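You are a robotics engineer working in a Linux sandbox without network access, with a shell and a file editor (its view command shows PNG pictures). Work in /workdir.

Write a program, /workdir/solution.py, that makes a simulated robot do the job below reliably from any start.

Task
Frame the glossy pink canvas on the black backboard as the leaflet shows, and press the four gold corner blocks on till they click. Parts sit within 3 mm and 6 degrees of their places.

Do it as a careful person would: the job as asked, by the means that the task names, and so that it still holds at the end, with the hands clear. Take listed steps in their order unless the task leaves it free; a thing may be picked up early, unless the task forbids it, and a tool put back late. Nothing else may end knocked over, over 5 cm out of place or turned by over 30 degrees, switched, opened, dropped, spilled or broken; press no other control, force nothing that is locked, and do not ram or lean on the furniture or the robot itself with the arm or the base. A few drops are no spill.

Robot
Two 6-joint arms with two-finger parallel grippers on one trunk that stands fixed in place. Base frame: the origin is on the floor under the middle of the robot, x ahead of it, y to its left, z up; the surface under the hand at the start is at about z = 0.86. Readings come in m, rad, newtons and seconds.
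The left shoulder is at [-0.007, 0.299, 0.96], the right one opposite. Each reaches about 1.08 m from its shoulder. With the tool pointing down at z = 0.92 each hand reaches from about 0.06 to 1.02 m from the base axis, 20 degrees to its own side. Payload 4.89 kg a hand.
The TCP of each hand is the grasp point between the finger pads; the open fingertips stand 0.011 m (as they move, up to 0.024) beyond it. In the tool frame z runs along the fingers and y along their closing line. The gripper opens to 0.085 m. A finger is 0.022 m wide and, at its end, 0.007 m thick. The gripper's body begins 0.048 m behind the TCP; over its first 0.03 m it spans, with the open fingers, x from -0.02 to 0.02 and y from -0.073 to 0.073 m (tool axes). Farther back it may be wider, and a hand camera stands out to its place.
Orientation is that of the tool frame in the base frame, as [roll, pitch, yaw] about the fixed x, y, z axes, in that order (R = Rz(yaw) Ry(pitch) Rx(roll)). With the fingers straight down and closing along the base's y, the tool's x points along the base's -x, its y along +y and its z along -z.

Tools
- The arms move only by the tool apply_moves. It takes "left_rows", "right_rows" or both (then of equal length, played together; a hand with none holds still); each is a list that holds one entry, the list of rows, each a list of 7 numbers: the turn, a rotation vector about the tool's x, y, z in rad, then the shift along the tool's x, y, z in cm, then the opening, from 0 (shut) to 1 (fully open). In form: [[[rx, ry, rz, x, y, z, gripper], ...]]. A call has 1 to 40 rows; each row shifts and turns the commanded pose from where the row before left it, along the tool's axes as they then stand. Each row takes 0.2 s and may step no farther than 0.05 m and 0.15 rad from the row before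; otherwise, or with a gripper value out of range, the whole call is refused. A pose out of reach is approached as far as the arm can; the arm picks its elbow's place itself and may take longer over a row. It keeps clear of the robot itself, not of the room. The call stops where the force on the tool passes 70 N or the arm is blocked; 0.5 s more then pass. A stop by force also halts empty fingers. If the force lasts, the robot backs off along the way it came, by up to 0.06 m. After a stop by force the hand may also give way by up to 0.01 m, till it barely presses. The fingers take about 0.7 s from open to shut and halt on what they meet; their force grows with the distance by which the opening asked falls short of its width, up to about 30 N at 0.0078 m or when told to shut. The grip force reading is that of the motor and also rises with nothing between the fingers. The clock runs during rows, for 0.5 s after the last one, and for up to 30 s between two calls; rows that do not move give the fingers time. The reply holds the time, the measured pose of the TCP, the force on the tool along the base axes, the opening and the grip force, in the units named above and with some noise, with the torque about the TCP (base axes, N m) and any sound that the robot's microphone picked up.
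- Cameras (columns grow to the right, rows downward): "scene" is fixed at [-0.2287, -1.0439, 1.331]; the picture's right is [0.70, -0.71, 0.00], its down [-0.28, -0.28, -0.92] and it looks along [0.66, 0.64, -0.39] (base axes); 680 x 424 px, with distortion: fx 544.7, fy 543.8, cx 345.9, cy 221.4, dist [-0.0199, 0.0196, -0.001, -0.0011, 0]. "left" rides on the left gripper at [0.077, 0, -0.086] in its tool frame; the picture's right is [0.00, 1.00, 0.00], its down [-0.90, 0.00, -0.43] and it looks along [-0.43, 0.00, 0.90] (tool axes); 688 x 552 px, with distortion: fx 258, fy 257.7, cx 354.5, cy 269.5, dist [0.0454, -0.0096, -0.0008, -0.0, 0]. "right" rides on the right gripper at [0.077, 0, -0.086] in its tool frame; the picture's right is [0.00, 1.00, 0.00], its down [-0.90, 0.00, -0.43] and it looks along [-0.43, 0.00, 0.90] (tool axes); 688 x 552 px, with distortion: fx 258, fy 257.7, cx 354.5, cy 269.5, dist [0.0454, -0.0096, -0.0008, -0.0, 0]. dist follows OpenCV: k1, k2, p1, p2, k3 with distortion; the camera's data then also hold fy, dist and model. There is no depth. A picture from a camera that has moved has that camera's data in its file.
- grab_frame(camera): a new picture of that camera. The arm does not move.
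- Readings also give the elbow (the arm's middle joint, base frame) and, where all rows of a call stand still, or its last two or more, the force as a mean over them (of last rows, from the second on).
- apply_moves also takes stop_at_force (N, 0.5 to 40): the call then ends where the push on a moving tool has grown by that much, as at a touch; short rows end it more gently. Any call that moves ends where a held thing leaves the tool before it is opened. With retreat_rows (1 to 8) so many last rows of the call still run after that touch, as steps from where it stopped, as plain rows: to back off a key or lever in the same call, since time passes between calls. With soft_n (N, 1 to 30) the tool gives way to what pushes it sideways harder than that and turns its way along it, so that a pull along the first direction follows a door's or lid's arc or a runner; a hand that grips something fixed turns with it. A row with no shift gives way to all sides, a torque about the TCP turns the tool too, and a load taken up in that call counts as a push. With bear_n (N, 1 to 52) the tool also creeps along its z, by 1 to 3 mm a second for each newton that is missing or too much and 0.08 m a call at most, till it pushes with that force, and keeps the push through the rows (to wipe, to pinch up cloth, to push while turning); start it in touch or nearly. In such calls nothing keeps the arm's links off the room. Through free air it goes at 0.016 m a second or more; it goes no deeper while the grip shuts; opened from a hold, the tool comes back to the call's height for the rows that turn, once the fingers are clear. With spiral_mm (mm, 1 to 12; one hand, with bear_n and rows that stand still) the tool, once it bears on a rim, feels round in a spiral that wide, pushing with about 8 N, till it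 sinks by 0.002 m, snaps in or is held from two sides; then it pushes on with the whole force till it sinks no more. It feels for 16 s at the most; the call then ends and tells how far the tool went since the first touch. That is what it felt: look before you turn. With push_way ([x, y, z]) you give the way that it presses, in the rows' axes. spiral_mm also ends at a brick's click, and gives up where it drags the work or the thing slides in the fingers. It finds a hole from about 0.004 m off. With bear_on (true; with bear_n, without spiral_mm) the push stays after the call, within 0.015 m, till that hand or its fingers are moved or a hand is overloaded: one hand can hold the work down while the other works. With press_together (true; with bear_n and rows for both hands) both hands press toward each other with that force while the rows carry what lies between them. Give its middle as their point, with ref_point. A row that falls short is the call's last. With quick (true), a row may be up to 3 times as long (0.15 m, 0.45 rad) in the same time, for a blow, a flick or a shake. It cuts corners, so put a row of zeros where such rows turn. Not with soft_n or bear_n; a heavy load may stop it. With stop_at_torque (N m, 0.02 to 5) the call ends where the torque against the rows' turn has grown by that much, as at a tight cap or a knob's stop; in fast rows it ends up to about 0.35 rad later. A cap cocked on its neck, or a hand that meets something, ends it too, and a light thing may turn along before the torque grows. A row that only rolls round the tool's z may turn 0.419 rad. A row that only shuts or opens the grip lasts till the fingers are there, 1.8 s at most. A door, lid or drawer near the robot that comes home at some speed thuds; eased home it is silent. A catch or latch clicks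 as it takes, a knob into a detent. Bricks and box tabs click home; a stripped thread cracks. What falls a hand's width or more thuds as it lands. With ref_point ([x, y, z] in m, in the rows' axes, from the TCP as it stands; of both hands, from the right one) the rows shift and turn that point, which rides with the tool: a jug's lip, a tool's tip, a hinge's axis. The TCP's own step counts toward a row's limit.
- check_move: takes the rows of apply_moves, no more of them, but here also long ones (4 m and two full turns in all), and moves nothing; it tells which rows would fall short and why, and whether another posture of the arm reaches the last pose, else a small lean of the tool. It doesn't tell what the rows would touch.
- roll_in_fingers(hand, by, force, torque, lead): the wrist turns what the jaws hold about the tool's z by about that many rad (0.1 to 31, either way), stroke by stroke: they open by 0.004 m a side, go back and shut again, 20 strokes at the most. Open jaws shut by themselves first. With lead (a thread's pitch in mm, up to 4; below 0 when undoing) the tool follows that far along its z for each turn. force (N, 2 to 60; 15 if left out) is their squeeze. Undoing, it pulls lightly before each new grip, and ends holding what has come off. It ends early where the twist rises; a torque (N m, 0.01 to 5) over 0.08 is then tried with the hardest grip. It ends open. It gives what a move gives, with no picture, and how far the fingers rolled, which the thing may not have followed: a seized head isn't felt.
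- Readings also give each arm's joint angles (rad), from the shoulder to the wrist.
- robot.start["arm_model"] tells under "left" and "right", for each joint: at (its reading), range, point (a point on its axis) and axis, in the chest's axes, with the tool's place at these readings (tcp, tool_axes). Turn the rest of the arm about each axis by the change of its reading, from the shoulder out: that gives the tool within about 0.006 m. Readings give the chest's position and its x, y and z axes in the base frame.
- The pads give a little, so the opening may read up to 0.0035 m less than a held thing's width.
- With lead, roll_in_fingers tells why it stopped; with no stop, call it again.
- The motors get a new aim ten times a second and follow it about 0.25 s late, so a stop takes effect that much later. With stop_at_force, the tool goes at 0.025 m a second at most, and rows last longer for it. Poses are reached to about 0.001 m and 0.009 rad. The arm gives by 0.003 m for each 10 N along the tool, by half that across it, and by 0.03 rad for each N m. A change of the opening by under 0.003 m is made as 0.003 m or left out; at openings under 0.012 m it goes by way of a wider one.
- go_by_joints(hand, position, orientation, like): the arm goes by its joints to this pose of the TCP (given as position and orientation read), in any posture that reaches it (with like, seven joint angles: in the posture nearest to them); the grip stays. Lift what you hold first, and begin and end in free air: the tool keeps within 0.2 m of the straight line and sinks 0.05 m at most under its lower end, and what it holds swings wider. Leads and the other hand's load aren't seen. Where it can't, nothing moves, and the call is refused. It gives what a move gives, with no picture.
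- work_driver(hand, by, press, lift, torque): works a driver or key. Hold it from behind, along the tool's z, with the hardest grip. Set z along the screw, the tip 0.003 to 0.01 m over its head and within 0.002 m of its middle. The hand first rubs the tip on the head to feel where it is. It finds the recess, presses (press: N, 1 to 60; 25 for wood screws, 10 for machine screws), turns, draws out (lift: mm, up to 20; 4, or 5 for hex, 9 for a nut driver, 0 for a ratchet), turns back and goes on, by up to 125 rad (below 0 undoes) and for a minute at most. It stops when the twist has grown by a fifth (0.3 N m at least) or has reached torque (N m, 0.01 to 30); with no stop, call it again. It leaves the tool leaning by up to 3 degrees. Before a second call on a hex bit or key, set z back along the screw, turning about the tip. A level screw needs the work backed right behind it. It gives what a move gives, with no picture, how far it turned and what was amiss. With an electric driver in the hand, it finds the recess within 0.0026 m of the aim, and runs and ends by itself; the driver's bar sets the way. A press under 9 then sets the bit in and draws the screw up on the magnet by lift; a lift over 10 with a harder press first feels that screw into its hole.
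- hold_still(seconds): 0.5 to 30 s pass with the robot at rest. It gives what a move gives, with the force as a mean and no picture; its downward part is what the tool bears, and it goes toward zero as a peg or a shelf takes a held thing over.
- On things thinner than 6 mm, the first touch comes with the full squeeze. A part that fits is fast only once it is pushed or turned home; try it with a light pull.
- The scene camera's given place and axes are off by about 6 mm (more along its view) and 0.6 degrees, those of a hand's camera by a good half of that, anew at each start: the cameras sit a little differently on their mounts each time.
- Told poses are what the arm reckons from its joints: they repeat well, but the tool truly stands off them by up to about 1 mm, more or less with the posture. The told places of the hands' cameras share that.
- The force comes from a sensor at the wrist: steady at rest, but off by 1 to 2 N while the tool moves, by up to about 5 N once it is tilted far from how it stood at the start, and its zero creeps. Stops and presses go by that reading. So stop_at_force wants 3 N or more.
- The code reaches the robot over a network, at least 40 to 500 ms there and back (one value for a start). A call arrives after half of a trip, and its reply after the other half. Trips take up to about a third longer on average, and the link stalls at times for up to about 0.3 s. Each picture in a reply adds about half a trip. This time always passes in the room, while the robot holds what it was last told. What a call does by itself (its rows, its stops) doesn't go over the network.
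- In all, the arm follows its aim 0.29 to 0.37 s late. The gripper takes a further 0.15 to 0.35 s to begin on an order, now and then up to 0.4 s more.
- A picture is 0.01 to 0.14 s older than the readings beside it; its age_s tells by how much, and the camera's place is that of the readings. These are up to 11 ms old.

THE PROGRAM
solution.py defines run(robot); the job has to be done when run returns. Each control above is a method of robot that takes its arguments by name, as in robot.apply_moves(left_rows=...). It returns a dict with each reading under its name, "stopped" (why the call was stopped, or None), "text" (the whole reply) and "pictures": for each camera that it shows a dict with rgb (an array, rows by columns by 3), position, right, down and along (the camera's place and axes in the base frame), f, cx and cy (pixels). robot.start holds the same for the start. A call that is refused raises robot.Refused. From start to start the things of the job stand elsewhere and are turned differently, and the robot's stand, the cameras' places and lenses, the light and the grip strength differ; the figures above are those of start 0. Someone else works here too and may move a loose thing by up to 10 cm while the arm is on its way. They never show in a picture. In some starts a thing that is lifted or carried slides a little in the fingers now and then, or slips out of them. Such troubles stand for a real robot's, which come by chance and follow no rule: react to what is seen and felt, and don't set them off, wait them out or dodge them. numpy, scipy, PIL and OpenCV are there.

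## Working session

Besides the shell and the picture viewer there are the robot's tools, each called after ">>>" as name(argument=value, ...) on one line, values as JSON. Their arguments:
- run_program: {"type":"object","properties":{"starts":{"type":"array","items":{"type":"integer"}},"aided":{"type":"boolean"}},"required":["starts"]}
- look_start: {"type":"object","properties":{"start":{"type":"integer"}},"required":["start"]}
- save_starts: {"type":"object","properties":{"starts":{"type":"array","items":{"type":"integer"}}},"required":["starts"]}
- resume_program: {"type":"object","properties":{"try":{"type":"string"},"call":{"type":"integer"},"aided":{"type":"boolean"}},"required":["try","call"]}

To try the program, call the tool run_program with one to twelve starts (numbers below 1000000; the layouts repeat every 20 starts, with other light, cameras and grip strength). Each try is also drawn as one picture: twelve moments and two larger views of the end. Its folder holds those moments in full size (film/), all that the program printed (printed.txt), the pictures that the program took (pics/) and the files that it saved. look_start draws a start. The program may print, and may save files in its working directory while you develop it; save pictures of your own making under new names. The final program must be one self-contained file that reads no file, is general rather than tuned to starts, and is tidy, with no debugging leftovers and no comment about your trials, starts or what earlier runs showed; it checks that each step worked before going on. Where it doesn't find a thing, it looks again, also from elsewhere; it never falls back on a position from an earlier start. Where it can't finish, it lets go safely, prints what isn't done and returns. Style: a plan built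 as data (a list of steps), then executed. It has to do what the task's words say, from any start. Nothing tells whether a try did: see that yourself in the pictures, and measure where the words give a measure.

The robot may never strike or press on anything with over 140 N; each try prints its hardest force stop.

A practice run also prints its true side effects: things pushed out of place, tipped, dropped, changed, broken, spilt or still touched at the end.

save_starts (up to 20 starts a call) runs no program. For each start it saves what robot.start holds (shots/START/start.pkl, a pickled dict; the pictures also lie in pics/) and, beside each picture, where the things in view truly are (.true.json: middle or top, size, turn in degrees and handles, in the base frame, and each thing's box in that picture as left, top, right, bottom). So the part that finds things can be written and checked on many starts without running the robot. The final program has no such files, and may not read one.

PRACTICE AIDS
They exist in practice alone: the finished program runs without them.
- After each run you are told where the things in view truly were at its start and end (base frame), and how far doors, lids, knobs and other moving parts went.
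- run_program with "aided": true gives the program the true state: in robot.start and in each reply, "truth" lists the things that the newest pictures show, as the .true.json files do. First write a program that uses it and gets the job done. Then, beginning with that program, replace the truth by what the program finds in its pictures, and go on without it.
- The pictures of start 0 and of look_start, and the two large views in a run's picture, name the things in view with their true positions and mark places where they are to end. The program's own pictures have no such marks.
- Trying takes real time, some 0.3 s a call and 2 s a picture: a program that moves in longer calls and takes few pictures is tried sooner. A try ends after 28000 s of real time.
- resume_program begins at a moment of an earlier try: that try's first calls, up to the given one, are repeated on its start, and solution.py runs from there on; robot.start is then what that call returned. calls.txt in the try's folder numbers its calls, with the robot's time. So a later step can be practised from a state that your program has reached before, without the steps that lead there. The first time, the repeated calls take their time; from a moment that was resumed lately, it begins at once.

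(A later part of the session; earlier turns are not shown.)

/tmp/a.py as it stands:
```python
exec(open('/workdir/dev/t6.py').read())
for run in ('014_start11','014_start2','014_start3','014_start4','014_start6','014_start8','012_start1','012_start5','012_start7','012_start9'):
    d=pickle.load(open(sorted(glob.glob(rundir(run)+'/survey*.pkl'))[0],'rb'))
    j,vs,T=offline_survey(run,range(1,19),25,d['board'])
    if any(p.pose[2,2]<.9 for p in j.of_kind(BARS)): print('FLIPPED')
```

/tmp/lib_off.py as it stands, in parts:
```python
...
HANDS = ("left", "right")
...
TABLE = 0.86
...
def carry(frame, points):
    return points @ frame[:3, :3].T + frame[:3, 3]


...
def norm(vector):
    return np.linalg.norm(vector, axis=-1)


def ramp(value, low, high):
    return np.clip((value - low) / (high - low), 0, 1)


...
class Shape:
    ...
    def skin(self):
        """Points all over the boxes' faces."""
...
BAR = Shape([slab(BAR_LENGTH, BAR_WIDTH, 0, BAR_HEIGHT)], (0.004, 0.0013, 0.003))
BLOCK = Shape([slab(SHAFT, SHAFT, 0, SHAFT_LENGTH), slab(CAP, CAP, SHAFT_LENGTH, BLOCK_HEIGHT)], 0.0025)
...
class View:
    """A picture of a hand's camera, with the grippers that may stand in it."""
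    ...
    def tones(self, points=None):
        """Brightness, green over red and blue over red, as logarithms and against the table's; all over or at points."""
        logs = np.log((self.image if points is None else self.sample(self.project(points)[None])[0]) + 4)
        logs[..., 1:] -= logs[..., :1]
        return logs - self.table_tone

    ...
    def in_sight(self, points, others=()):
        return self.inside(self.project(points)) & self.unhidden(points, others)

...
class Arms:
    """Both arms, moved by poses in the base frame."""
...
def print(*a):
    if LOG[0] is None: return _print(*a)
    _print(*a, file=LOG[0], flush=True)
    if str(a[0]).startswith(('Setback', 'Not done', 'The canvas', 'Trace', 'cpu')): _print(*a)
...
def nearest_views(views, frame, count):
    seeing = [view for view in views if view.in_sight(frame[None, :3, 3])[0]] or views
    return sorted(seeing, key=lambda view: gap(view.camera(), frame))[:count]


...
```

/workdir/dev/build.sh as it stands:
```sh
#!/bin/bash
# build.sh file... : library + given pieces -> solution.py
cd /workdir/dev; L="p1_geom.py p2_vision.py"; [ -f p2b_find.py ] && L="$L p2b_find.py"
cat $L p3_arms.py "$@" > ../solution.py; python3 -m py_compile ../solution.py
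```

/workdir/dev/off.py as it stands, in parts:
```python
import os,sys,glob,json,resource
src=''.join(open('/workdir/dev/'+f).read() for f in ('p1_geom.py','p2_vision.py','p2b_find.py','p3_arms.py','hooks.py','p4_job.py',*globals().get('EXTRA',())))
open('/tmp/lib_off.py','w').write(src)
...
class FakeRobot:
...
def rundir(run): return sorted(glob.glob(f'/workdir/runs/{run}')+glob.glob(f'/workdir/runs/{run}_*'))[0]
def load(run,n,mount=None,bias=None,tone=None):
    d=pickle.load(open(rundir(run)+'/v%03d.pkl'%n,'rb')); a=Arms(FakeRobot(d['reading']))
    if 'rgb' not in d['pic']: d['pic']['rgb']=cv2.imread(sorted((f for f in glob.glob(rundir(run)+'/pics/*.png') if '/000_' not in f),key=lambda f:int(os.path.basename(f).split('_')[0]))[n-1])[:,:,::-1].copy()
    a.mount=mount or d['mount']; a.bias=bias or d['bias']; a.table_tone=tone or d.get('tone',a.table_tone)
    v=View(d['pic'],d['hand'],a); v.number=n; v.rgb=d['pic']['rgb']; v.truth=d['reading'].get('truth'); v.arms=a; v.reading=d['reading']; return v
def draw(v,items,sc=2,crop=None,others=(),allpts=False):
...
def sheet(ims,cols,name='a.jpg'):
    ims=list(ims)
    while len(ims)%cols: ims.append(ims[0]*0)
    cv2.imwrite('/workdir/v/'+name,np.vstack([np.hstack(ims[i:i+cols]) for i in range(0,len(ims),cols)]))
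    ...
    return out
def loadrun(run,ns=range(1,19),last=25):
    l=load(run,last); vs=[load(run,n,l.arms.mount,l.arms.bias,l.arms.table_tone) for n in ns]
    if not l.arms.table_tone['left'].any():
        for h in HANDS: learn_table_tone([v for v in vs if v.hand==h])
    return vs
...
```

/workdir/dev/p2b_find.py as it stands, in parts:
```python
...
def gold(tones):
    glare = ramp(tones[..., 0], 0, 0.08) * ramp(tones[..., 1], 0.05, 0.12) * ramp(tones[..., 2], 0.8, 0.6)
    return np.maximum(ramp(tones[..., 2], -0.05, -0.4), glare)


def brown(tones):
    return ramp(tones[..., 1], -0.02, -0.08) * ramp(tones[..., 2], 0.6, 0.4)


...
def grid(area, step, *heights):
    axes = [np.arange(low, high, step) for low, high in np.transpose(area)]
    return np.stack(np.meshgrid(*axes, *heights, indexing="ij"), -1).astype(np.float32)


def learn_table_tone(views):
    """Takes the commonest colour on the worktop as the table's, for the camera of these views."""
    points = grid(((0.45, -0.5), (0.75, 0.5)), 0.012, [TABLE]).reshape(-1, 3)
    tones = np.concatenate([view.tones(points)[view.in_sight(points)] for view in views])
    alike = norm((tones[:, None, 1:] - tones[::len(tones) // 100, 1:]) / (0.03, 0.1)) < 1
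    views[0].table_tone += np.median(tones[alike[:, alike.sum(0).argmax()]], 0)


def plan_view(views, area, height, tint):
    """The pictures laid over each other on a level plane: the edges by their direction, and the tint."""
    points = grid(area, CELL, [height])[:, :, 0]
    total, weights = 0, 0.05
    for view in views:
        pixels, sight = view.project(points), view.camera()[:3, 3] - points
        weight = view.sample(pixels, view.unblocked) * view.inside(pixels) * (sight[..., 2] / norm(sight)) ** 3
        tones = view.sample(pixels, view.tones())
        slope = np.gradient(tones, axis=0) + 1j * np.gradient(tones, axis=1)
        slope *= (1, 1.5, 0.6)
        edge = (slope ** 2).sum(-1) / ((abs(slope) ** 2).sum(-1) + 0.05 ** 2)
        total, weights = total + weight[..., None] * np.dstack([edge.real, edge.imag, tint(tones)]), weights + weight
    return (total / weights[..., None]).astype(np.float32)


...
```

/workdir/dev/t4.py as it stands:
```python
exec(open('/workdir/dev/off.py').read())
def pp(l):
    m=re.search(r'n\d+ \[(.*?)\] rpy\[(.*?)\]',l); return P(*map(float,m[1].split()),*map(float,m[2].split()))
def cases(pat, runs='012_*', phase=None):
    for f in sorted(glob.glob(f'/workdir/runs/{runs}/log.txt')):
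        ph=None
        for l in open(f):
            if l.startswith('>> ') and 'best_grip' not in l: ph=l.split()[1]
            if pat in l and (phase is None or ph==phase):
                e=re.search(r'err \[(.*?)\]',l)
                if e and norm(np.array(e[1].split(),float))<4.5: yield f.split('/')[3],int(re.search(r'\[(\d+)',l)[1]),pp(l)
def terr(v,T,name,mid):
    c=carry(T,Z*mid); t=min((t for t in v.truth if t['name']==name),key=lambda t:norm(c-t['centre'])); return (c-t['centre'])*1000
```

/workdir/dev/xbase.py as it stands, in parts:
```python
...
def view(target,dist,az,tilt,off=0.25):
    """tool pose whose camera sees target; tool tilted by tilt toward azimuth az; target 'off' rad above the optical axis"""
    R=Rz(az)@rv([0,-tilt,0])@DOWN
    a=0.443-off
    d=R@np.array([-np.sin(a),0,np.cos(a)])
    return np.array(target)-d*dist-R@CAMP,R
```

View /workdir/v/a.jpg

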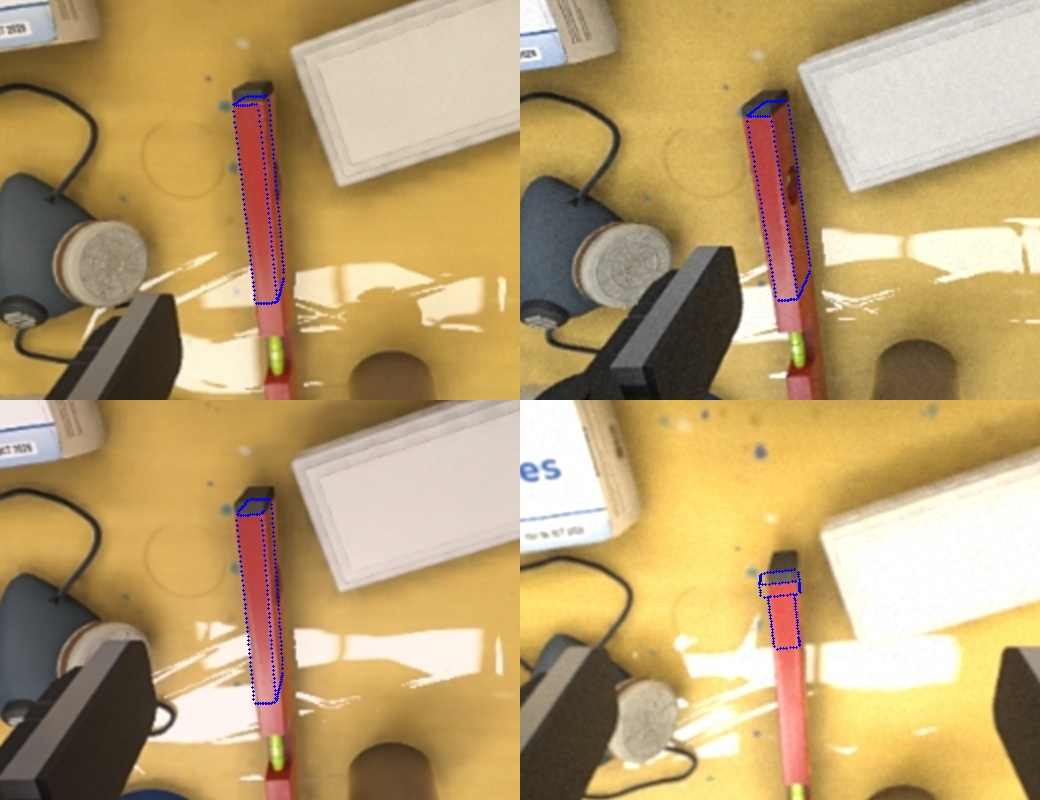

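```bash
cd /workdir/dev; cat > /tmp/b.py <<'EOF'
exec(open('/workdir/dev/t6.py').read())
for run in ('014_start8','012_start9','012_start7','012_start5','014_start11','014_start3'):
    d=pickle.load(open(sorted(glob.glob(rundir(run)+'/survey*.pkl'))[0],'rb'))
    vs=loadrun(run,range(1,19),25)
    def T(shape,frames):
        out=[]
        for f in frames:
            m=shape.skin.mean(0); p=carry(f,m+(shape.skin-m)*.75)
            out+=[v.tones(p)[v.in_sight(p)] for v in nearest_views(vs,f,5)]
        return np.percentile(np.concatenate(out),[5,25,50,75,95],axis=0).T.round(2)
    print(run,'bar',*T(BAR,[p for n,p in d['loose'] if n=='bar']))
    print('   blk',*T(BLOCK,[p for n,p in d['loose'] if n=='corner block']))
    lv={'014_start8':(818.6,-584),'012_start9':(863.8,-629.7),'012_start7':(866.8,-583.2)}.get(run)
    if lv: print('   lvl',*T(BAR,[P(*lv,860,0,0,1.5)]))
EOF
python /tmp/b.py
```

```text
014_start8 bar [-0.71 -0.45 -0.22 -0.14 -0.04] [-0.2  -0.15 -0.1  -0.07 -0.05] [-0.27 -0.11  0.14  0.21  0.31]
   blk [-0.51 -0.3  -0.15  0.01  0.22] [-0.27 -0.1  -0.05 -0.02  0.13] [-1.62 -0.56 -0.41 -0.26  0.24]
   lvl [-0.75 -0.42 -0.18 -0.09 -0.02] [-0.85 -0.77 -0.63 -0.46 -0.29] [-0.71 -0.31 -0.1   0.13  0.33]
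012_start9 bar [-1.15 -0.59 -0.24 -0.13 -0.02] [-0.19 -0.15 -0.09 -0.07 -0.05] [-0.23 -0.1   0.15  0.23  0.31]
   blk [-0.48 -0.32 -0.21 -0.11  0.16] [-0.23 -0.12 -0.07 -0.05  0.01] [-1.29 -0.58 -0.43 -0.34 -0.14]
   lvl [-0.82 -0.53 -0.33 -0.09  0.01] [-0.85 -0.76 -0.56 -0.43 -0.26] [-0.69 -0.44 -0.25  0.01  0.34]
012_start7 bar [-1.11 -0.72 -0.3  -0.18 -0.05] [-0.2  -0.15 -0.1  -0.07 -0.05] [-0.24 -0.14  0.14  0.21  0.3 ]
   blk [-0.51 -0.32 -0.19 -0.04  0.17] [-0.22 -0.11 -0.07 -0.04  0.04] [-1.13 -0.56 -0.42 -0.32 -0.08]
   lvl [-0.75 -0.43 -0.14 -0.02  0.09] [-0.86 -0.78 -0.51 -0.33 -0.18] [-0.73 -0.43 -0.05  0.25  0.46]
012_start5 bar [-0.57 -0.27  0.09  0.19  0.29] [-0.33 -0.27 -0.24 -0.21 -0.09] [-0.95 -0.75 -0.58 -0.48  0.12]
   blk [-0.36 -0.22 -0.12  0.03  0.1 ] [-0.26 -0.19 -0.09 -0.04  0.18] [-1.49 -0.93 -0.49 -0.3   0.5 ]
014_start11 bar [-0.84 -0.42 -0.13 -0.02  0.1 ] [-0.23 -0.14 -0.09 -0.06  0.01] [-0.33 -0.12  0.15  0.26  0.37]
   blk [-0.47 -0.28 -0.13  0.    0.08] [-0.22 -0.11 -0.06 -0.02  0.22] [-1.22 -0.59 -0.41 -0.26  0.85]
014_start3 bar [-1.04 -0.64 -0.19 -0.08  0.  ] [-0.23 -0.18 -0.11 -0.08 -0.06] [-0.31 -0.19  0.11  0.19  0.27]
   blk [-0.48 -0.3  -0.19 -0.07  0.03] [-0.24 -0.11 -0.07 -0.04  0.17] [-1.14 -0.56 -0.43 -0.31  0.3 ]
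```

```bash
cd /workdir/dev; python - <<'EOF'
s=open('p2b_find.py').read()
s=s.replace("    return np.maximum(ramp(tones[..., 2], -0.05, -0.4), glare)","    return np.maximum(ramp(tones[..., 2], -0.05, -0.4) * ramp(tones[..., 1], -0.45, -0.3), glare)")
s=s.replace("    return ramp(tones[..., 1], -0.02, -0.08) * ramp(tones[..., 2], 0.6, 0.4)","    return ramp(tones[..., 1], -0.02, -0.08) * ramp(tones[..., 1], -0.45, -0.3) * ramp(tones[..., 2], 0.6, 0.4)")
open('p2b_find.py','w').write(s)
s=open('off.py').read()
s=s.replace("""    if not l.arms.table_tone['left'].any():
        for h in HANDS: learn_table_tone([v for v in vs if v.hand==h])""","""    if relearn:
        for h in HANDS: l.arms.table_tone[h][:]=0; learn_table_tone([v for v in vs if v.hand==h])""").replace("last=25):","last=25,relearn=True):")
open('off.py','w').write(s)
EOF
python /tmp/b.py | grep -A1 start5; timeout 500 python -u /tmp/a.py 2>&1 | grep -v -E "holder|canvas"
```

```text
012_start5 bar [-0.58 -0.28  0.09  0.19  0.28] [-0.33 -0.27 -0.24 -0.21 -0.09] [-0.95 -0.75 -0.58 -0.48  0.12]
   blk [-0.36 -0.22 -0.12  0.03  0.1 ] [-0.26 -0.19 -0.09 -0.04  0.18] [-1.49 -0.93 -0.49 -0.3   0.49]
014_start11 bar 3s 1.79(1) 1.72(1) 1.66(2) 1.60(1) | false 1.04(369) 0.73(281)
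014_start11 corner 4s 1.58(2) 1.66(2) 1.50(1) 1.37(2) | false 1.01(730) 0.99(362)
014_start2 bar 3s 1.94(1) 1.85(1) 1.87(1) 1.74(1) | false 0.62(354) 0.61(297)
014_start2 corner 3s 1.74(1) 1.67(1) 1.60(1) 1.69(2) | false
014_start3 bar 3s 1.92(2) 1.90(1) 1.89(1) 1.77(2) | false 1.00(363) 0.82(435)
014_start3 corner 4s 1.59(2) 1.67(1) 1.60(1) 1.50(2) | false 0.72(230) 0.72(254)
014_start4 bar 3s 1.83(2) 1.84(2) 1.90(2) 1.73(2) | false 1.05(357) 0.68(555)
014_start4 corner 4s 1.71(1) 1.67(3) 1.72(2) 1.52(2) | false 0.62(165) 0.56(189)
014_start6 bar 3s 1.89(1) 1.91(1) 1.80(1) 1.66(1) | false 0.96(361) 0.81(445)
014_start6 corner 3s 1.63(2) 1.62(1) 1.45(1) 1.39(1) | false
014_start8 bar 3s 1.84(2) 1.85(2) 1.68(1) 1.71(3) | false 1.05(274) 0.83(548)
014_start8 corner 4s 1.65(1) 1.63(1) 1.57(1) 1.53(1) | false 0.71(94) 0.66(146)
012_start1 bar 3s 1.73(2) 1.76(1) 1.90(1) 1.80(2) | false 1.43(17) 1.42(19)
012_start1 corner 4s 1.67(2) 1.67(1) 1.51(3) 1.55(1) | false 0.67(356) 0.67(448)
012_start5 bar 3s 1.74(2) 1.83(2) 1.68(1) 1.86(1) | false 1.21(17) 1.19(336)
012_start5 corner 36s 1.71(3) 1.53(1) 1.53(1) W1.31(3) | false 1.26(16) W1.20(699)
012_start7 bar 3s 1.93(0) 1.83(0) 1.88(1) 1.68(1) | false 1.21(17) 0.87(480)
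012_start7 corner 4s 1.69(1) 1.58(1) 1.57(1) 1.54(2) | false 0.47(318) 0.46(309)
012_start9 bar 3s 1.81(1) 1.87(1) 1.72(1) 1.76(2) | false 1.03(386) 0.91(526)
012_start9 corner 4s 1.71(2) 1.61(2) 1.58(1) 1.49(1) | false 0.60(110) 0.58(99)
```

```bash
cd /workdir/dev; cat > /tmp/b.py <<'EOF'
exec(open('/workdir/dev/t6.py').read())
ims=[]
for run in ('012_start5','014_start3'):
    vs=loadrun(run,range(1,19),25)
    print(run,vs[0].table_tone,vs[1].table_tone)
    ims+=[draw(vs[i],[],sc=.75) for i in (0,5)]
sheet(ims,2)
EOF
python /tmp/b.py
```

```text
012_start5 [ 5.4696 -0.2017 -0.9048] [ 5.2536 -0.0613 -0.187 ]
014_start3 [ 5.3827 -0.2184 -0.9096] [ 5.5149 -0.252  -0.9856]
```

View /workdir/v/a.jpg

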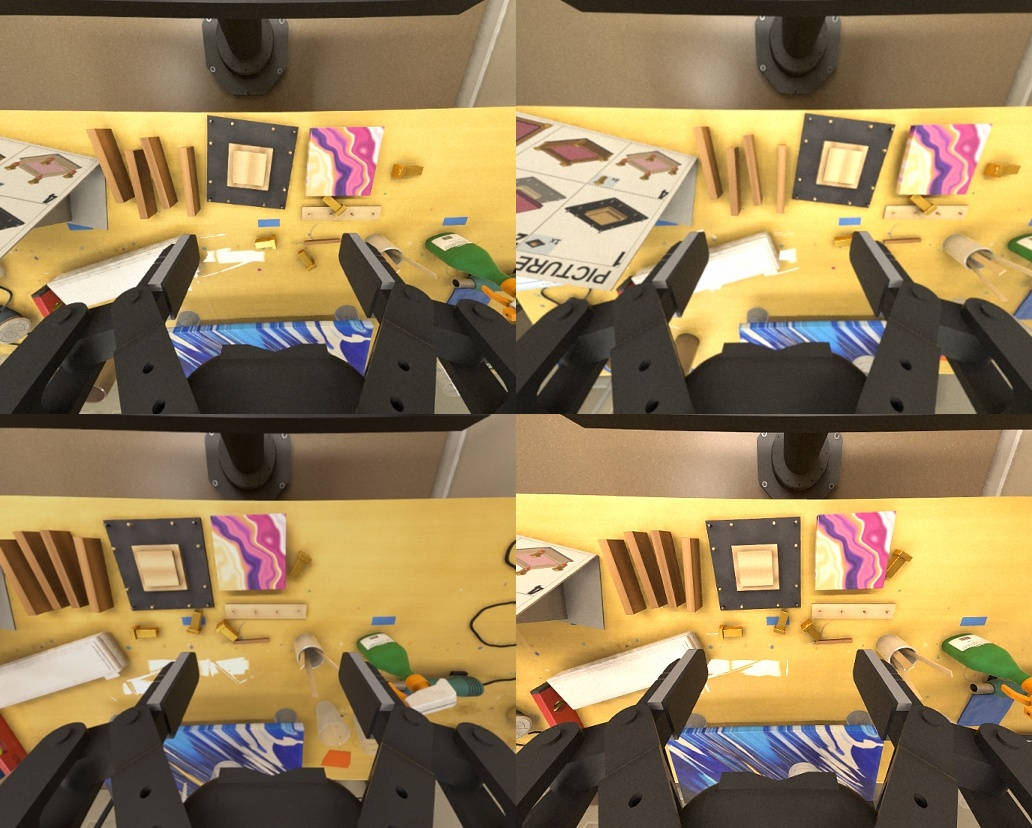

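```bash
cd /workdir/dev; python - <<'EOF'
s=open('p2b_find.py').read()
a=s.index("def learn_table_tone"); b=s.index("def plan_view")
s=s[:a]+'''def learn_table_tone(views):
    """Takes the commonest yellow on the worktop as the table's, for the camera of these views."""
    views[0].table_tone[:] = 0
    points = grid(((0.4, -0.5), (0.75, 0.5)), 0.012, [TABLE]).reshape(-1, 3)
    tones = np.concatenate([view.tones(points)[view.in_sight(points)] for view in views])
    tones = tones[tones[:, 2] - tones[:, 1] < np.median(tones[:, 2] - tones[:, 1]) / 2 - 0.15]
    alike = norm((tones[:, None, 1:] - tones[::len(tones) // 100 + 1, 1:]) / (0.03, 0.1)) < 1
    views[0].table_tone[:] = np.median(tones[alike[:, alike.sum(0).argmax()]], 0)


'''+s[b:]
s=s.replace("tones = tones[tones[:, 2] - tones[:, 1] < np.median(tones[:, 2] - tones[:, 1]) / 2 - 0.15]","tones = tones[tones[:, 2] - tones[:, 1] < -0.35]")
open('p2b_find.py','w').write(s)
EOF
cat > /tmp/b.py <<'EOF'
exec(open('/workdir/dev/t6.py').read())
for d in sorted(glob.glob('/workdir/shots/*/start.pkl'),key=lambda f:int(f.split('/')[-2])):
    st=pickle.load(open(d,'rb')); a=Arms(FakeRobot(st)); out=[]
    for h in HANDS:
        v=View(st['pictures'][h],h,a); learn_table_tone([v]); out.append(v.table_tone.round(2))
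    print(d.split('/')[-2],*out)
for run in ('012_start5','014_start3','014_start4'):
    vs=loadrun(run,range(1,19),25); print(run,vs[0].table_tone,vs[1].table_tone)
EOF
python /tmp/b.py
```

```text
0 [ 5.31 -0.24 -0.98] [ 5.39 -0.24 -0.98]
1 [ 5.33 -0.2  -0.89] [ 5.42 -0.19 -0.87]
2 [ 5.33 -0.18 -0.86] [ 5.26 -0.19 -0.86]
3 [ 5.35 -0.23 -0.92] [ 5.46 -0.26 -1.01]
4 [ 5.21 -0.24 -0.94] [ 5.32 -0.24 -0.98]
5 [ 5.49 -0.19 -0.89] [ 5.46 -0.21 -0.92]
6 [ 5.3  -0.19 -0.91] [ 5.38 -0.25 -0.99]
7 [ 5.36 -0.18 -0.81] [ 5.34 -0.23 -0.88]
8 [ 5.33 -0.26 -1.03] [ 5.27 -0.23 -0.98]
9 [ 5.27 -0.17 -0.82] [ 5.24 -0.18 -0.81]
10 [ 5.13 -0.17 -0.87] [ 5.18 -0.21 -0.91]
11 [ 5.42 -0.22 -0.94] [ 5.39 -0.34 -1.13]
12 [ 5.41 -0.2  -0.94] [ 5.4  -0.2  -0.94]
13 [ 5.25 -0.2  -0.98] [ 5.31 -0.2  -0.96]
14 [ 5.51 -0.21 -0.91] [ 5.45 -0.25 -1.  ]
15 [ 5.3  -0.19 -0.9 ] [ 5.32 -0.19 -0.91]
16 [ 5.38 -0.22 -0.9 ] [ 5.27 -0.22 -0.9 ]
17 [ 5.46 -0.21 -0.92] [ 5.47 -0.21 -0.96]
18 [ 5.35 -0.2  -0.92] [ 5.27 -0.21 -0.94]
19 [ 5.27 -0.18 -0.89] [ 5.31 -0.19 -0.9 ]
012_start5 [ 5.4726 -0.2011 -0.9021] [ 5.434  -0.2115 -0.9246]
014_start3 [ 5.3893 -0.2165 -0.9047] [ 5.5144 -0.2524 -0.9873]
014_start4 [ 5.24   -0.2382 -0.939 ] [ 5.3276 -0.2339 -0.9744]
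```

```bash
cd /workdir/dev; ./build.sh hooks.py p4_job.py hooks2.py; python -c "import ast;ast.parse(open('/workdir/solution.py').read())"; wc -l /workdir/solution.py; df -h /workdir | tail -1; du -sh /workdir/runs
```

```text
1539 /workdir/solution.py
/dev/vda        252G  3.3G   78G   5% /
1.9G	/workdir/runs
```

>>> run_program(starts=[5,10,12,14,15,16], aided=true)

```text
start 5: the program ran to its end; ended at 1031 s after 466 calls; force stops 0; side effects: none; picture: runs/015_start5/film.png
truly, at the start (base frame, m): frame backboard middle [0.49, 0.053, 0.876], turned -7.0 degrees; glossy pink canvas middle [0.478, 0.261, 0.899], turned -90.0 degrees; frame bar middle [0.522, -0.088, 0.883], turned -2.0 degrees; frame bar middle [0.501, -0.153, 0.883], turned -175.0 degrees; frame bar middle [0.528, -0.2, 0.883], turned -2.0 degrees; frame bar middle [0.485, -0.254, 0.883], turned 5.0 degrees; corner block middle [0.7, 0.09, 0.873], turned -78.0 degrees; corner block middle [0.758, 0.206, 0.873], turned -144.0 degrees; corner block middle [0.503, 0.432, 0.873], turned 91.0 degrees; corner block middle [0.584, 0.263, 0.877], turned -130.0 degrees; painting block middle [0.478, 0.261, 0.875], turned -90.0 degrees; stir stick middle [0.698, 0.377, 0.937], turned -35.0 degrees; corner block holder middle [0.617, 0.29, 0.87], turned -90.0 degrees; stir stick middle [0.704, 0.426, 0.937], turned -157.0 degrees; stir stick middle [0.743, 0.397, 0.937], turned 82.0 degrees; stick pot middle [0.715, 0.4, 0.895], turned 90.0 degrees
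truly, at the end (base frame, m): frame backboard middle [0.484, 0.057, 0.876], turned -8.0 degrees; glossy pink canvas middle [0.484, 0.057, 0.892], turned -98.0 degrees; frame bar middle [0.574, 0.043, 0.892], turned -98.0 degrees; frame bar middle [0.498, 0.147, 0.892], turned 172.0 degrees; frame bar middle [0.395, 0.069, 0.892], turned 82.0 degrees; frame bar middle [0.471, -0.033, 0.892], turned 172.0 degrees; corner block middle [0.588, 0.134, 0.898], turned -9.0 degrees; corner block middle [0.407, 0.16, 0.898], turned 82.0 degrees; corner block middle [0.561, -0.046, 0.898], turned 83.0 degrees; corner block middle [0.381, -0.02, 0.898], turned 82.0 degrees; framing leaflet middle [0.515, -0.514, 0.993], turned -104.0 degrees; painting block middle [0.478, 0.261, 0.875], turned -90.0 degrees; stir stick middle [0.698, 0.377, 0.937], turned -35.0 degrees; stir stick middle [0.704, 0.426, 0.937], turned -157.0 degrees; corner block holder middle [0.617, 0.29, 0.87], turned -90.0 degrees
truly, parts that move: brush case lid turns from 0 (shut) to 105 (open) degrees: -0 at the start, -0 to -0 on the way, -0 at the end; alcohol spray bottle trigger turns from 0 (shut) to 20 (open) degrees: -0 at the start, -0 to -0 on the way, -0 at the end
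Setback while trying to set the left bar: stopped in row 3 (right hand): the held thing left the tool; the commanded pose is now the measured one.
Setback while trying to set the right bar: stopped in row 19 (left hand): the held thing left the tool; the commanded pose is now the measured one.
Setback while trying to set the right bar: stopped in row 3 (right hand): the held thing left the tool; the commanded pose is now the measured one.
The canvas is framed and the four corner blocks have clicked.
cpu 309 calls 466 looks 184

start 10: the program ran to its end; ended at 769 s after 334 calls; force stops 0; side effects: none; picture: runs/015_start10/film.png
truly, at the start (base frame, m): frame backboard middle [0.393, 0.059, 0.876], turned 91.0 degrees; glossy pink canvas middle [0.388, 0.265, 0.899], turned -90.0 degrees; frame bar middle [0.378, -0.094, 0.883], turned -3.0 degrees; frame bar middle [0.421, -0.145, 0.883], turned -2.0 degrees; frame bar middle [0.429, -0.199, 0.883], turned -176.0 degrees; frame bar middle [0.434, -0.253, 0.883], turned 169.0 degrees; corner block middle [0.392, 0.425, 0.873], turned 32.0 degrees; corner block middle [0.557, 0.21, 0.877], turned -52.0 degrees; corner block middle [0.602, 0.104, 0.873], turned 146.0 degrees; corner block middle [0.512, 0.455, 0.873], turned -152.0 degrees; stir stick middle [0.598, 0.377, 0.937], turned -35.0 degrees; stir stick middle [0.643, 0.397, 0.937], turned 82.0 degrees; stir stick middle [0.604, 0.426, 0.937], turned -157.0 degrees; corner block holder middle [0.517, 0.29, 0.87], turned -90.0 degrees; dust pick middle [0.605, 0.23, 0.865], turned 94.0 degrees; stick pot middle [0.615, 0.4, 0.895], turned 90.0 degrees
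truly, at the end (base frame, m): frame backboard middle [0.394, 0.059, 0.876], turned 91.0 degrees; glossy pink canvas middle [0.393, 0.059, 0.892], turned -89.0 degrees; frame bar middle [0.303, 0.058, 0.892], turned -89.0 degrees; frame bar middle [0.484, 0.06, 0.892], turned -89.0 degrees; frame bar middle [0.392, 0.15, 0.892], turned -179.0 degrees; frame bar middle [0.395, -0.032, 0.892], turned -179.0 degrees; corner block middle [0.304, -0.033, 0.898], turned 91.0 degrees; corner block middle [0.483, 0.152, 0.898], turned 1.0 degrees; corner block middle [0.301, 0.149, 0.898], turned 91.0 degrees; corner block middle [0.486, -0.03, 0.898], turned -179.0 degrees; framing leaflet middle [0.429, -0.533, 0.993], turned -102.0 degrees; alcohol spray bottle trigger middle [0.62, 0.541, 1.04], turned to -0.0 degrees (shut 0.0, open 20.0); painting block middle [0.388, 0.265, 0.875], turned -90.0 degrees; stir stick middle [0.598, 0.377, 0.937], turned -35.0 degrees; stir stick middle [0.604, 0.426, 0.937], turned -157.0 degrees; stir stick middle [0.643, 0.397, 0.937], turned 82.0 degrees
truly, parts that move: alcohol spray bottle trigger turns from 0 (shut) to 20 (open) degrees: -0 at the start, -0 to -0 on the way, -0 at the end; brush case lid turns from 0 (shut) to 105 (open) degrees: -0 at the start, -0 to -0 on the way, -0 at the end
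The canvas is framed and the four corner blocks have clicked.
cpu 164 calls 334 looks 119

start 12: the program ran to its end; ended at 912 s after 357 calls; force stops 0; side effects: none; picture: runs/015_start12/film.png
truly, at the start (base frame, m): frame backboard middle [0.477, -0.099, 0.876], turned -83.0 degrees; glossy pink canvas middle [0.391, 0.123, 0.899], turned -86.0 degrees; frame bar middle [0.442, -0.249, 0.883], turned -3.0 degrees; frame bar middle [0.438, -0.303, 0.883], turned -6.0 degrees; frame bar middle [0.422, -0.363, 0.883], turned 9.0 degrees; frame bar middle [0.481, -0.423, 0.883], turned -4.0 degrees; corner block middle [0.394, 0.254, 0.873], turned 178.0 degrees; corner block middle [0.51, 0.369, 0.873], turned 114.0 degrees; corner block middle [0.557, 0.156, 0.88], turned 172.0 degrees; corner block middle [0.643, -0.162, 0.873], turned -113.0 degrees; stir stick middle [0.648, 0.227, 0.937], turned -35.0 degrees; corner block holder middle [0.567, 0.14, 0.87], turned -90.0 degrees; stir stick middle [0.654, 0.276, 0.937], turned -157.0 degrees; stir stick middle [0.693, 0.247, 0.937], turned 82.0 degrees; dust pick middle [0.655, 0.08, 0.865], turned 94.0 degrees; stick pot middle [0.665, 0.25, 0.895], turned 90.0 degrees
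truly, at the end (base frame, m): frame backboard middle [0.477, -0.1, 0.876], turned -83.0 degrees; glossy pink canvas middle [0.476, -0.1, 0.892], turned -83.0 degrees; frame bar middle [0.387, -0.111, 0.892], turned -83.0 degrees; frame bar middle [0.568, -0.088, 0.892], turned -83.0 degrees; frame bar middle [0.466, -0.01, 0.892], turned 7.0 degrees; frame bar middle [0.488, -0.19, 0.892], turned 7.0 degrees; corner block middle [0.398, -0.201, 0.898], turned 97.0 degrees; corner block middle [0.579, -0.178, 0.898], turned -172.0 degrees; corner block middle [0.556, 0.002, 0.898], turned 8.0 degrees; corner block middle [0.376, -0.021, 0.898], turned -83.0 degrees; alcohol spray bottle trigger middle [0.67, 0.391, 1.04], turned to -0.0 degrees (shut 0.0, open 20.0); framing leaflet middle [0.478, -0.683, 0.993], turned -104.0 degrees; alcohol spray bottle middle [0.66, 0.42, 0.972], turned 110.0 degrees; stir stick middle [0.654, 0.276, 0.937], turned -157.0 degrees; stir stick middle [0.648, 0.227, 0.937], turned -35.0 degrees; painting block middle [0.391, 0.123, 0.875], turned -86.0 degrees
truly, parts that move: alcohol spray bottle trigger turns from 0 (shut) to 20 (open) degrees: -0 at the start, -0 to -0 on the way, -0 at the end; brush case lid turns from 0 (shut) to 105 (open) degrees: -0 at the start, -0 to -0 on the way, -0 at the end; heat gun switch slides from 0 (shut) to 12 (open) mm: 0 at the start, 0 to 0 on the way, 0 at the end
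Setback while trying to set the right bar: the left hand does not reach its place.
The canvas is framed and the four corner blocks have clicked.
cpu 196 calls 357 looks 133

start 14: the program ran to its end; ended at 369 s after 161 calls; force stops 0; side effects: none; picture: runs/015_start14/film.png
truly, at the start (base frame, m): frame backboard middle [0.361, 0.012, 0.876], turned -91.0 degrees; glossy pink canvas middle [0.338, 0.215, 0.899], turned -90.0 degrees; frame bar middle [0.368, -0.148, 0.883], turned 1.0 degrees; frame bar middle [0.384, -0.195, 0.883], turned 6.0 degrees; frame bar middle [0.34, -0.25, 0.883], turned -5.0 degrees; frame bar middle [0.378, -0.296, 0.883], turned -5.0 degrees; corner block middle [0.367, 0.315, 0.873], turned -110.0 degrees; corner block middle [0.508, 0.193, 0.877], turned 23.0 degrees; corner block middle [0.34, 0.456, 0.873], turned 154.0 degrees; corner block middle [0.509, 0.012, 0.873], turned -117.0 degrees; alcohol spray bottle trigger middle [0.57, 0.491, 1.04], turned to -0.0 degrees (shut 0.0, open 20.0); stir stick middle [0.593, 0.347, 0.937], turned 82.0 degrees; stir stick middle [0.554, 0.376, 0.937], turned -157.0 degrees; stir stick middle [0.548, 0.327, 0.937], turned -35.0 degrees; alcohol spray bottle middle [0.56, 0.52, 0.972], turned 110.0 degrees; stick pot middle [0.565, 0.35, 0.895], turned 90.0 degrees
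truly, at the end (base frame, m): frame backboard middle [0.361, 0.012, 0.876], turned -91.0 degrees; glossy pink canvas middle [0.362, 0.012, 0.892], turned -91.0 degrees; frame bar middle [0.368, -0.148, 0.883], turned 1.0 degrees; frame bar middle [0.384, -0.195, 0.883], turned 6.0 degrees; frame bar middle [0.34, -0.25, 0.883], turned -5.0 degrees; frame bar middle [0.378, -0.296, 0.883], turned -5.0 degrees; corner block middle [0.367, 0.315, 0.873], turned -110.0 degrees; corner block middle [0.508, 0.193, 0.877], turned 23.0 degrees; corner block middle [0.34, 0.456, 0.873], turned 154.0 degrees; corner block middle [0.509, 0.012, 0.873], turned -117.0 degrees; framing leaflet middle [0.381, -0.565, 0.993], turned -103.0 degrees; brush case lid middle [0.636, -0.347, 0.898], turned to -0.0 degrees (shut 0.0, open 105.0); brush case middle [0.641, -0.346, 0.874], turned 109.0 degrees
truly, parts that move: alcohol spray bottle trigger turns from 0 (shut) to 20 (open) degrees: -0 at the start, -0 to -0 on the way, -0 at the end; brush case lid turns from 0 (shut) to 105 (open) degrees: -0 at the start, -0 to -0 on the way, -0 at the end; heat gun switch slides from 0 (shut) to 12 (open) mm: 0 at the start, 0 to 0 on the way, 0 at the end
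Setback while trying to set the left bar: the left hand does not reach its place.
Setback while trying to set the left bar: the fingers did not close on the bar.
Setback while trying to set the left bar: the left hand does not reach its place.
Setback while trying to clear the hands: the left hand does not reach its place.
Setback while trying to clear the hands: the left hand does not reach its place.
Setback while trying to clear the hands: the left hand does not reach its place.
Setback while trying to clear the hands: the left hand does not reach its place.
Setback while trying to clear the hands: the left hand does not reach its place.
Setback while trying to clear the hands: the left hand does not reach its place.
Setback while trying to take the hands away: the left hand does not reach its place.
Not done: clear the hands; find the parts; lay the canvas on the riser; set the left bar; set the far bar; set the near bar; set the right bar; set the near right block; press the near right block; set the far right block; press the far right block; set the far left block; press the far left block; set the near left block; press the near left block; check the frame
cpu 223 calls 161 looks 74

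start 15: the program ran to its end; ended at 644 s after 325 calls; force stops 0; side effects: none; picture: runs/015_start15/film.png
truly, at the start (base frame, m): frame backboard middle [0.409, -0.053, 0.876], turned -90.0 degrees; glossy pink canvas middle [0.344, 0.155, 0.899], turned -82.0 degrees; frame bar middle [0.372, -0.205, 0.883], turned -2.0 degrees; frame bar middle [0.415, -0.249, 0.883], turned -3.0 degrees; frame bar middle [0.405, -0.295, 0.883], turned 0.0 degrees; frame bar middle [0.454, -0.357, 0.883], turned -15.0 degrees; corner block middle [0.49, 0.291, 0.877], turned 178.0 degrees; corner block middle [0.394, 0.35, 0.873], turned 84.0 degrees; corner block middle [0.606, -0.069, 0.873], turned 72.0 degrees; corner block middle [0.647, 0.076, 0.873], turned -155.0 degrees; painting block middle [0.344, 0.155, 0.875], turned -82.0 degrees; brush case lid middle [0.686, -0.397, 0.898], turned to -0.0 degrees (shut 0.0, open 105.0); brush case middle [0.691, -0.396, 0.874], turned 109.0 degrees; corner block holder middle [0.527, 0.201, 0.87], turned -95.0 degrees; stir stick middle [0.598, 0.277, 0.937], turned -35.0 degrees; dust pick middle [0.605, 0.13, 0.865], turned 94.0 degrees
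truly, at the end (base frame, m): frame backboard middle [0.409, -0.054, 0.876], turned -90.0 degrees; glossy pink canvas middle [0.408, -0.054, 0.892], turned -90.0 degrees; frame bar middle [0.299, -0.052, 0.88], turned -90.0 degrees; frame bar middle [0.499, -0.054, 0.892], turned -90.0 degrees; frame bar middle [0.409, 0.037, 0.892], turned -1.0 degrees; frame bar middle [0.454, -0.357, 0.883], turned -15.0 degrees; corner block middle [0.49, 0.291, 0.877], turned 178.0 degrees; corner block middle [0.394, 0.35, 0.873], turned 84.0 degrees; corner block middle [0.606, -0.069, 0.873], turned 72.0 degrees; corner block middle [0.647, 0.076, 0.873], turned -155.0 degrees; alcohol spray bottle trigger middle [0.62, 0.441, 1.04], turned to -0.0 degrees (shut 0.0, open 20.0); framing leaflet middle [0.428, -0.633, 0.993], turned -104.0 degrees; alcohol spray bottle middle [0.61, 0.47, 0.972], turned 110.0 degrees; stir stick middle [0.604, 0.326, 0.937], turned -157.0 degrees; stir stick middle [0.598, 0.277, 0.937], turned -35.0 degrees; stir stick middle [0.643, 0.297, 0.937], turned 82.0 degrees
truly, parts that move: brush case lid turns from 0 (shut) to 105 (open) degrees: -0 at the start, -0 to -0 on the way, -0 at the end; alcohol spray bottle trigger turns from 0 (shut) to 20 (open) degrees: -0 at the start, -0 to -0 on the way, -0 at the end; heat gun switch slides from 0 (shut) to 12 (open) mm: 0 at the start, 0 to 0 on the way, 0 at the end
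Setback while trying to set the near bar: the fingers did not close on the bar.
Setback while trying to set the near bar: stopped in row 1 (right hand): the held thing left the tool; the commanded pose is now the measured one.
Setback while trying to set the near bar: the fingers did not close on the bar.
Setback while trying to set the near bar: something is in the way at the bar.
Setback while trying to set the near bar: something is in the way at the bar.
Setback while trying to set the near bar: the fingers did not close on the bar.
Not done: set the near bar; set the right bar; set the near right block; press the near right block; set the far right block; press the far right block; set the far left block; press the far left block; set the near left block; press the near left block; check the frame
cpu 168 calls 325 looks 155

start 16: the program ran to its end; ended at 742 s after 334 calls; force stops 0; side effects: none; picture: runs/015_start16/film.png
truly, at the start (base frame, m): frame backboard middle [0.499, -0.016, 0.876], turned -89.0 degrees; glossy pink canvas middle [0.483, 0.213, 0.899], turned -96.0 degrees; frame bar middle [0.474, -0.152, 0.883], turned -6.0 degrees; frame bar middle [0.469, -0.195, 0.883], turned 1.0 degrees; frame bar middle [0.541, -0.246, 0.883], turned -5.0 degrees; frame bar middle [0.494, -0.308, 0.883], turned 10.0 degrees; corner block middle [0.642, 0.035, 0.873], turned -153.0 degrees; corner block middle [0.619, 0.233, 0.881], turned -134.0 degrees; corner block middle [0.513, 0.395, 0.873], turned 52.0 degrees; corner block middle [0.683, -0.029, 0.873], turned 118.0 degrees; painting block middle [0.483, 0.213, 0.875], turned -96.0 degrees; corner block holder middle [0.623, 0.245, 0.87], turned -90.0 degrees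; stir stick middle [0.698, 0.327, 0.937], turned -35.0 degrees; dust pick middle [0.705, 0.18, 0.865], turned 94.0 degrees; stir stick middle [0.704, 0.376, 0.937], turned -157.0 degrees; stir stick middle [0.743, 0.347, 0.937], turned 82.0 degrees
truly, at the end (base frame, m): frame backboard middle [0.5, -0.016, 0.876], turned -89.0 degrees; glossy pink canvas middle [0.499, -0.015, 0.892], turned -89.0 degrees; frame bar middle [0.409, -0.017, 0.892], turned -89.0 degrees; frame bar middle [0.591, -0.015, 0.892], turned -89.0 degrees; frame bar middle [0.498, 0.075, 0.892], turned 1.0 degrees; frame bar middle [0.501, -0.107, 0.892], turned 0.0 degrees; corner block middle [0.589, 0.076, 0.898], turned 1.0 degrees; corner block middle [0.407, 0.073, 0.898], turned 91.0 degrees; corner block middle [0.41, -0.109, 0.898], turned 91.0 degrees; corner block middle [0.592, -0.106, 0.898], turned 0.0 degrees; framing leaflet middle [0.53, -0.574, 0.993], turned -102.0 degrees; painting block middle [0.483, 0.213, 0.875], turned -96.0 degrees; alcohol spray bottle trigger middle [0.72, 0.491, 1.04], turned to -0.0 degrees (shut 0.0, open 20.0); alcohol spray bottle middle [0.71, 0.52, 0.972], turned 110.0 degrees; corner block holder middle [0.623, 0.245, 0.87], turned -90.0 degrees
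truly, parts that move: alcohol spray bottle trigger turns from 0 (shut) to 20 (open) degrees: -0 at the start, -0 to -0 on the way, -0 at the end; brush case lid turns from 0 (shut) to 105 (open) degrees: -0 at the start, -0 to -0 on the way, -0 at the end
The canvas is framed and the four corner blocks have clicked.
cpu 145 calls 334 looks 120
```

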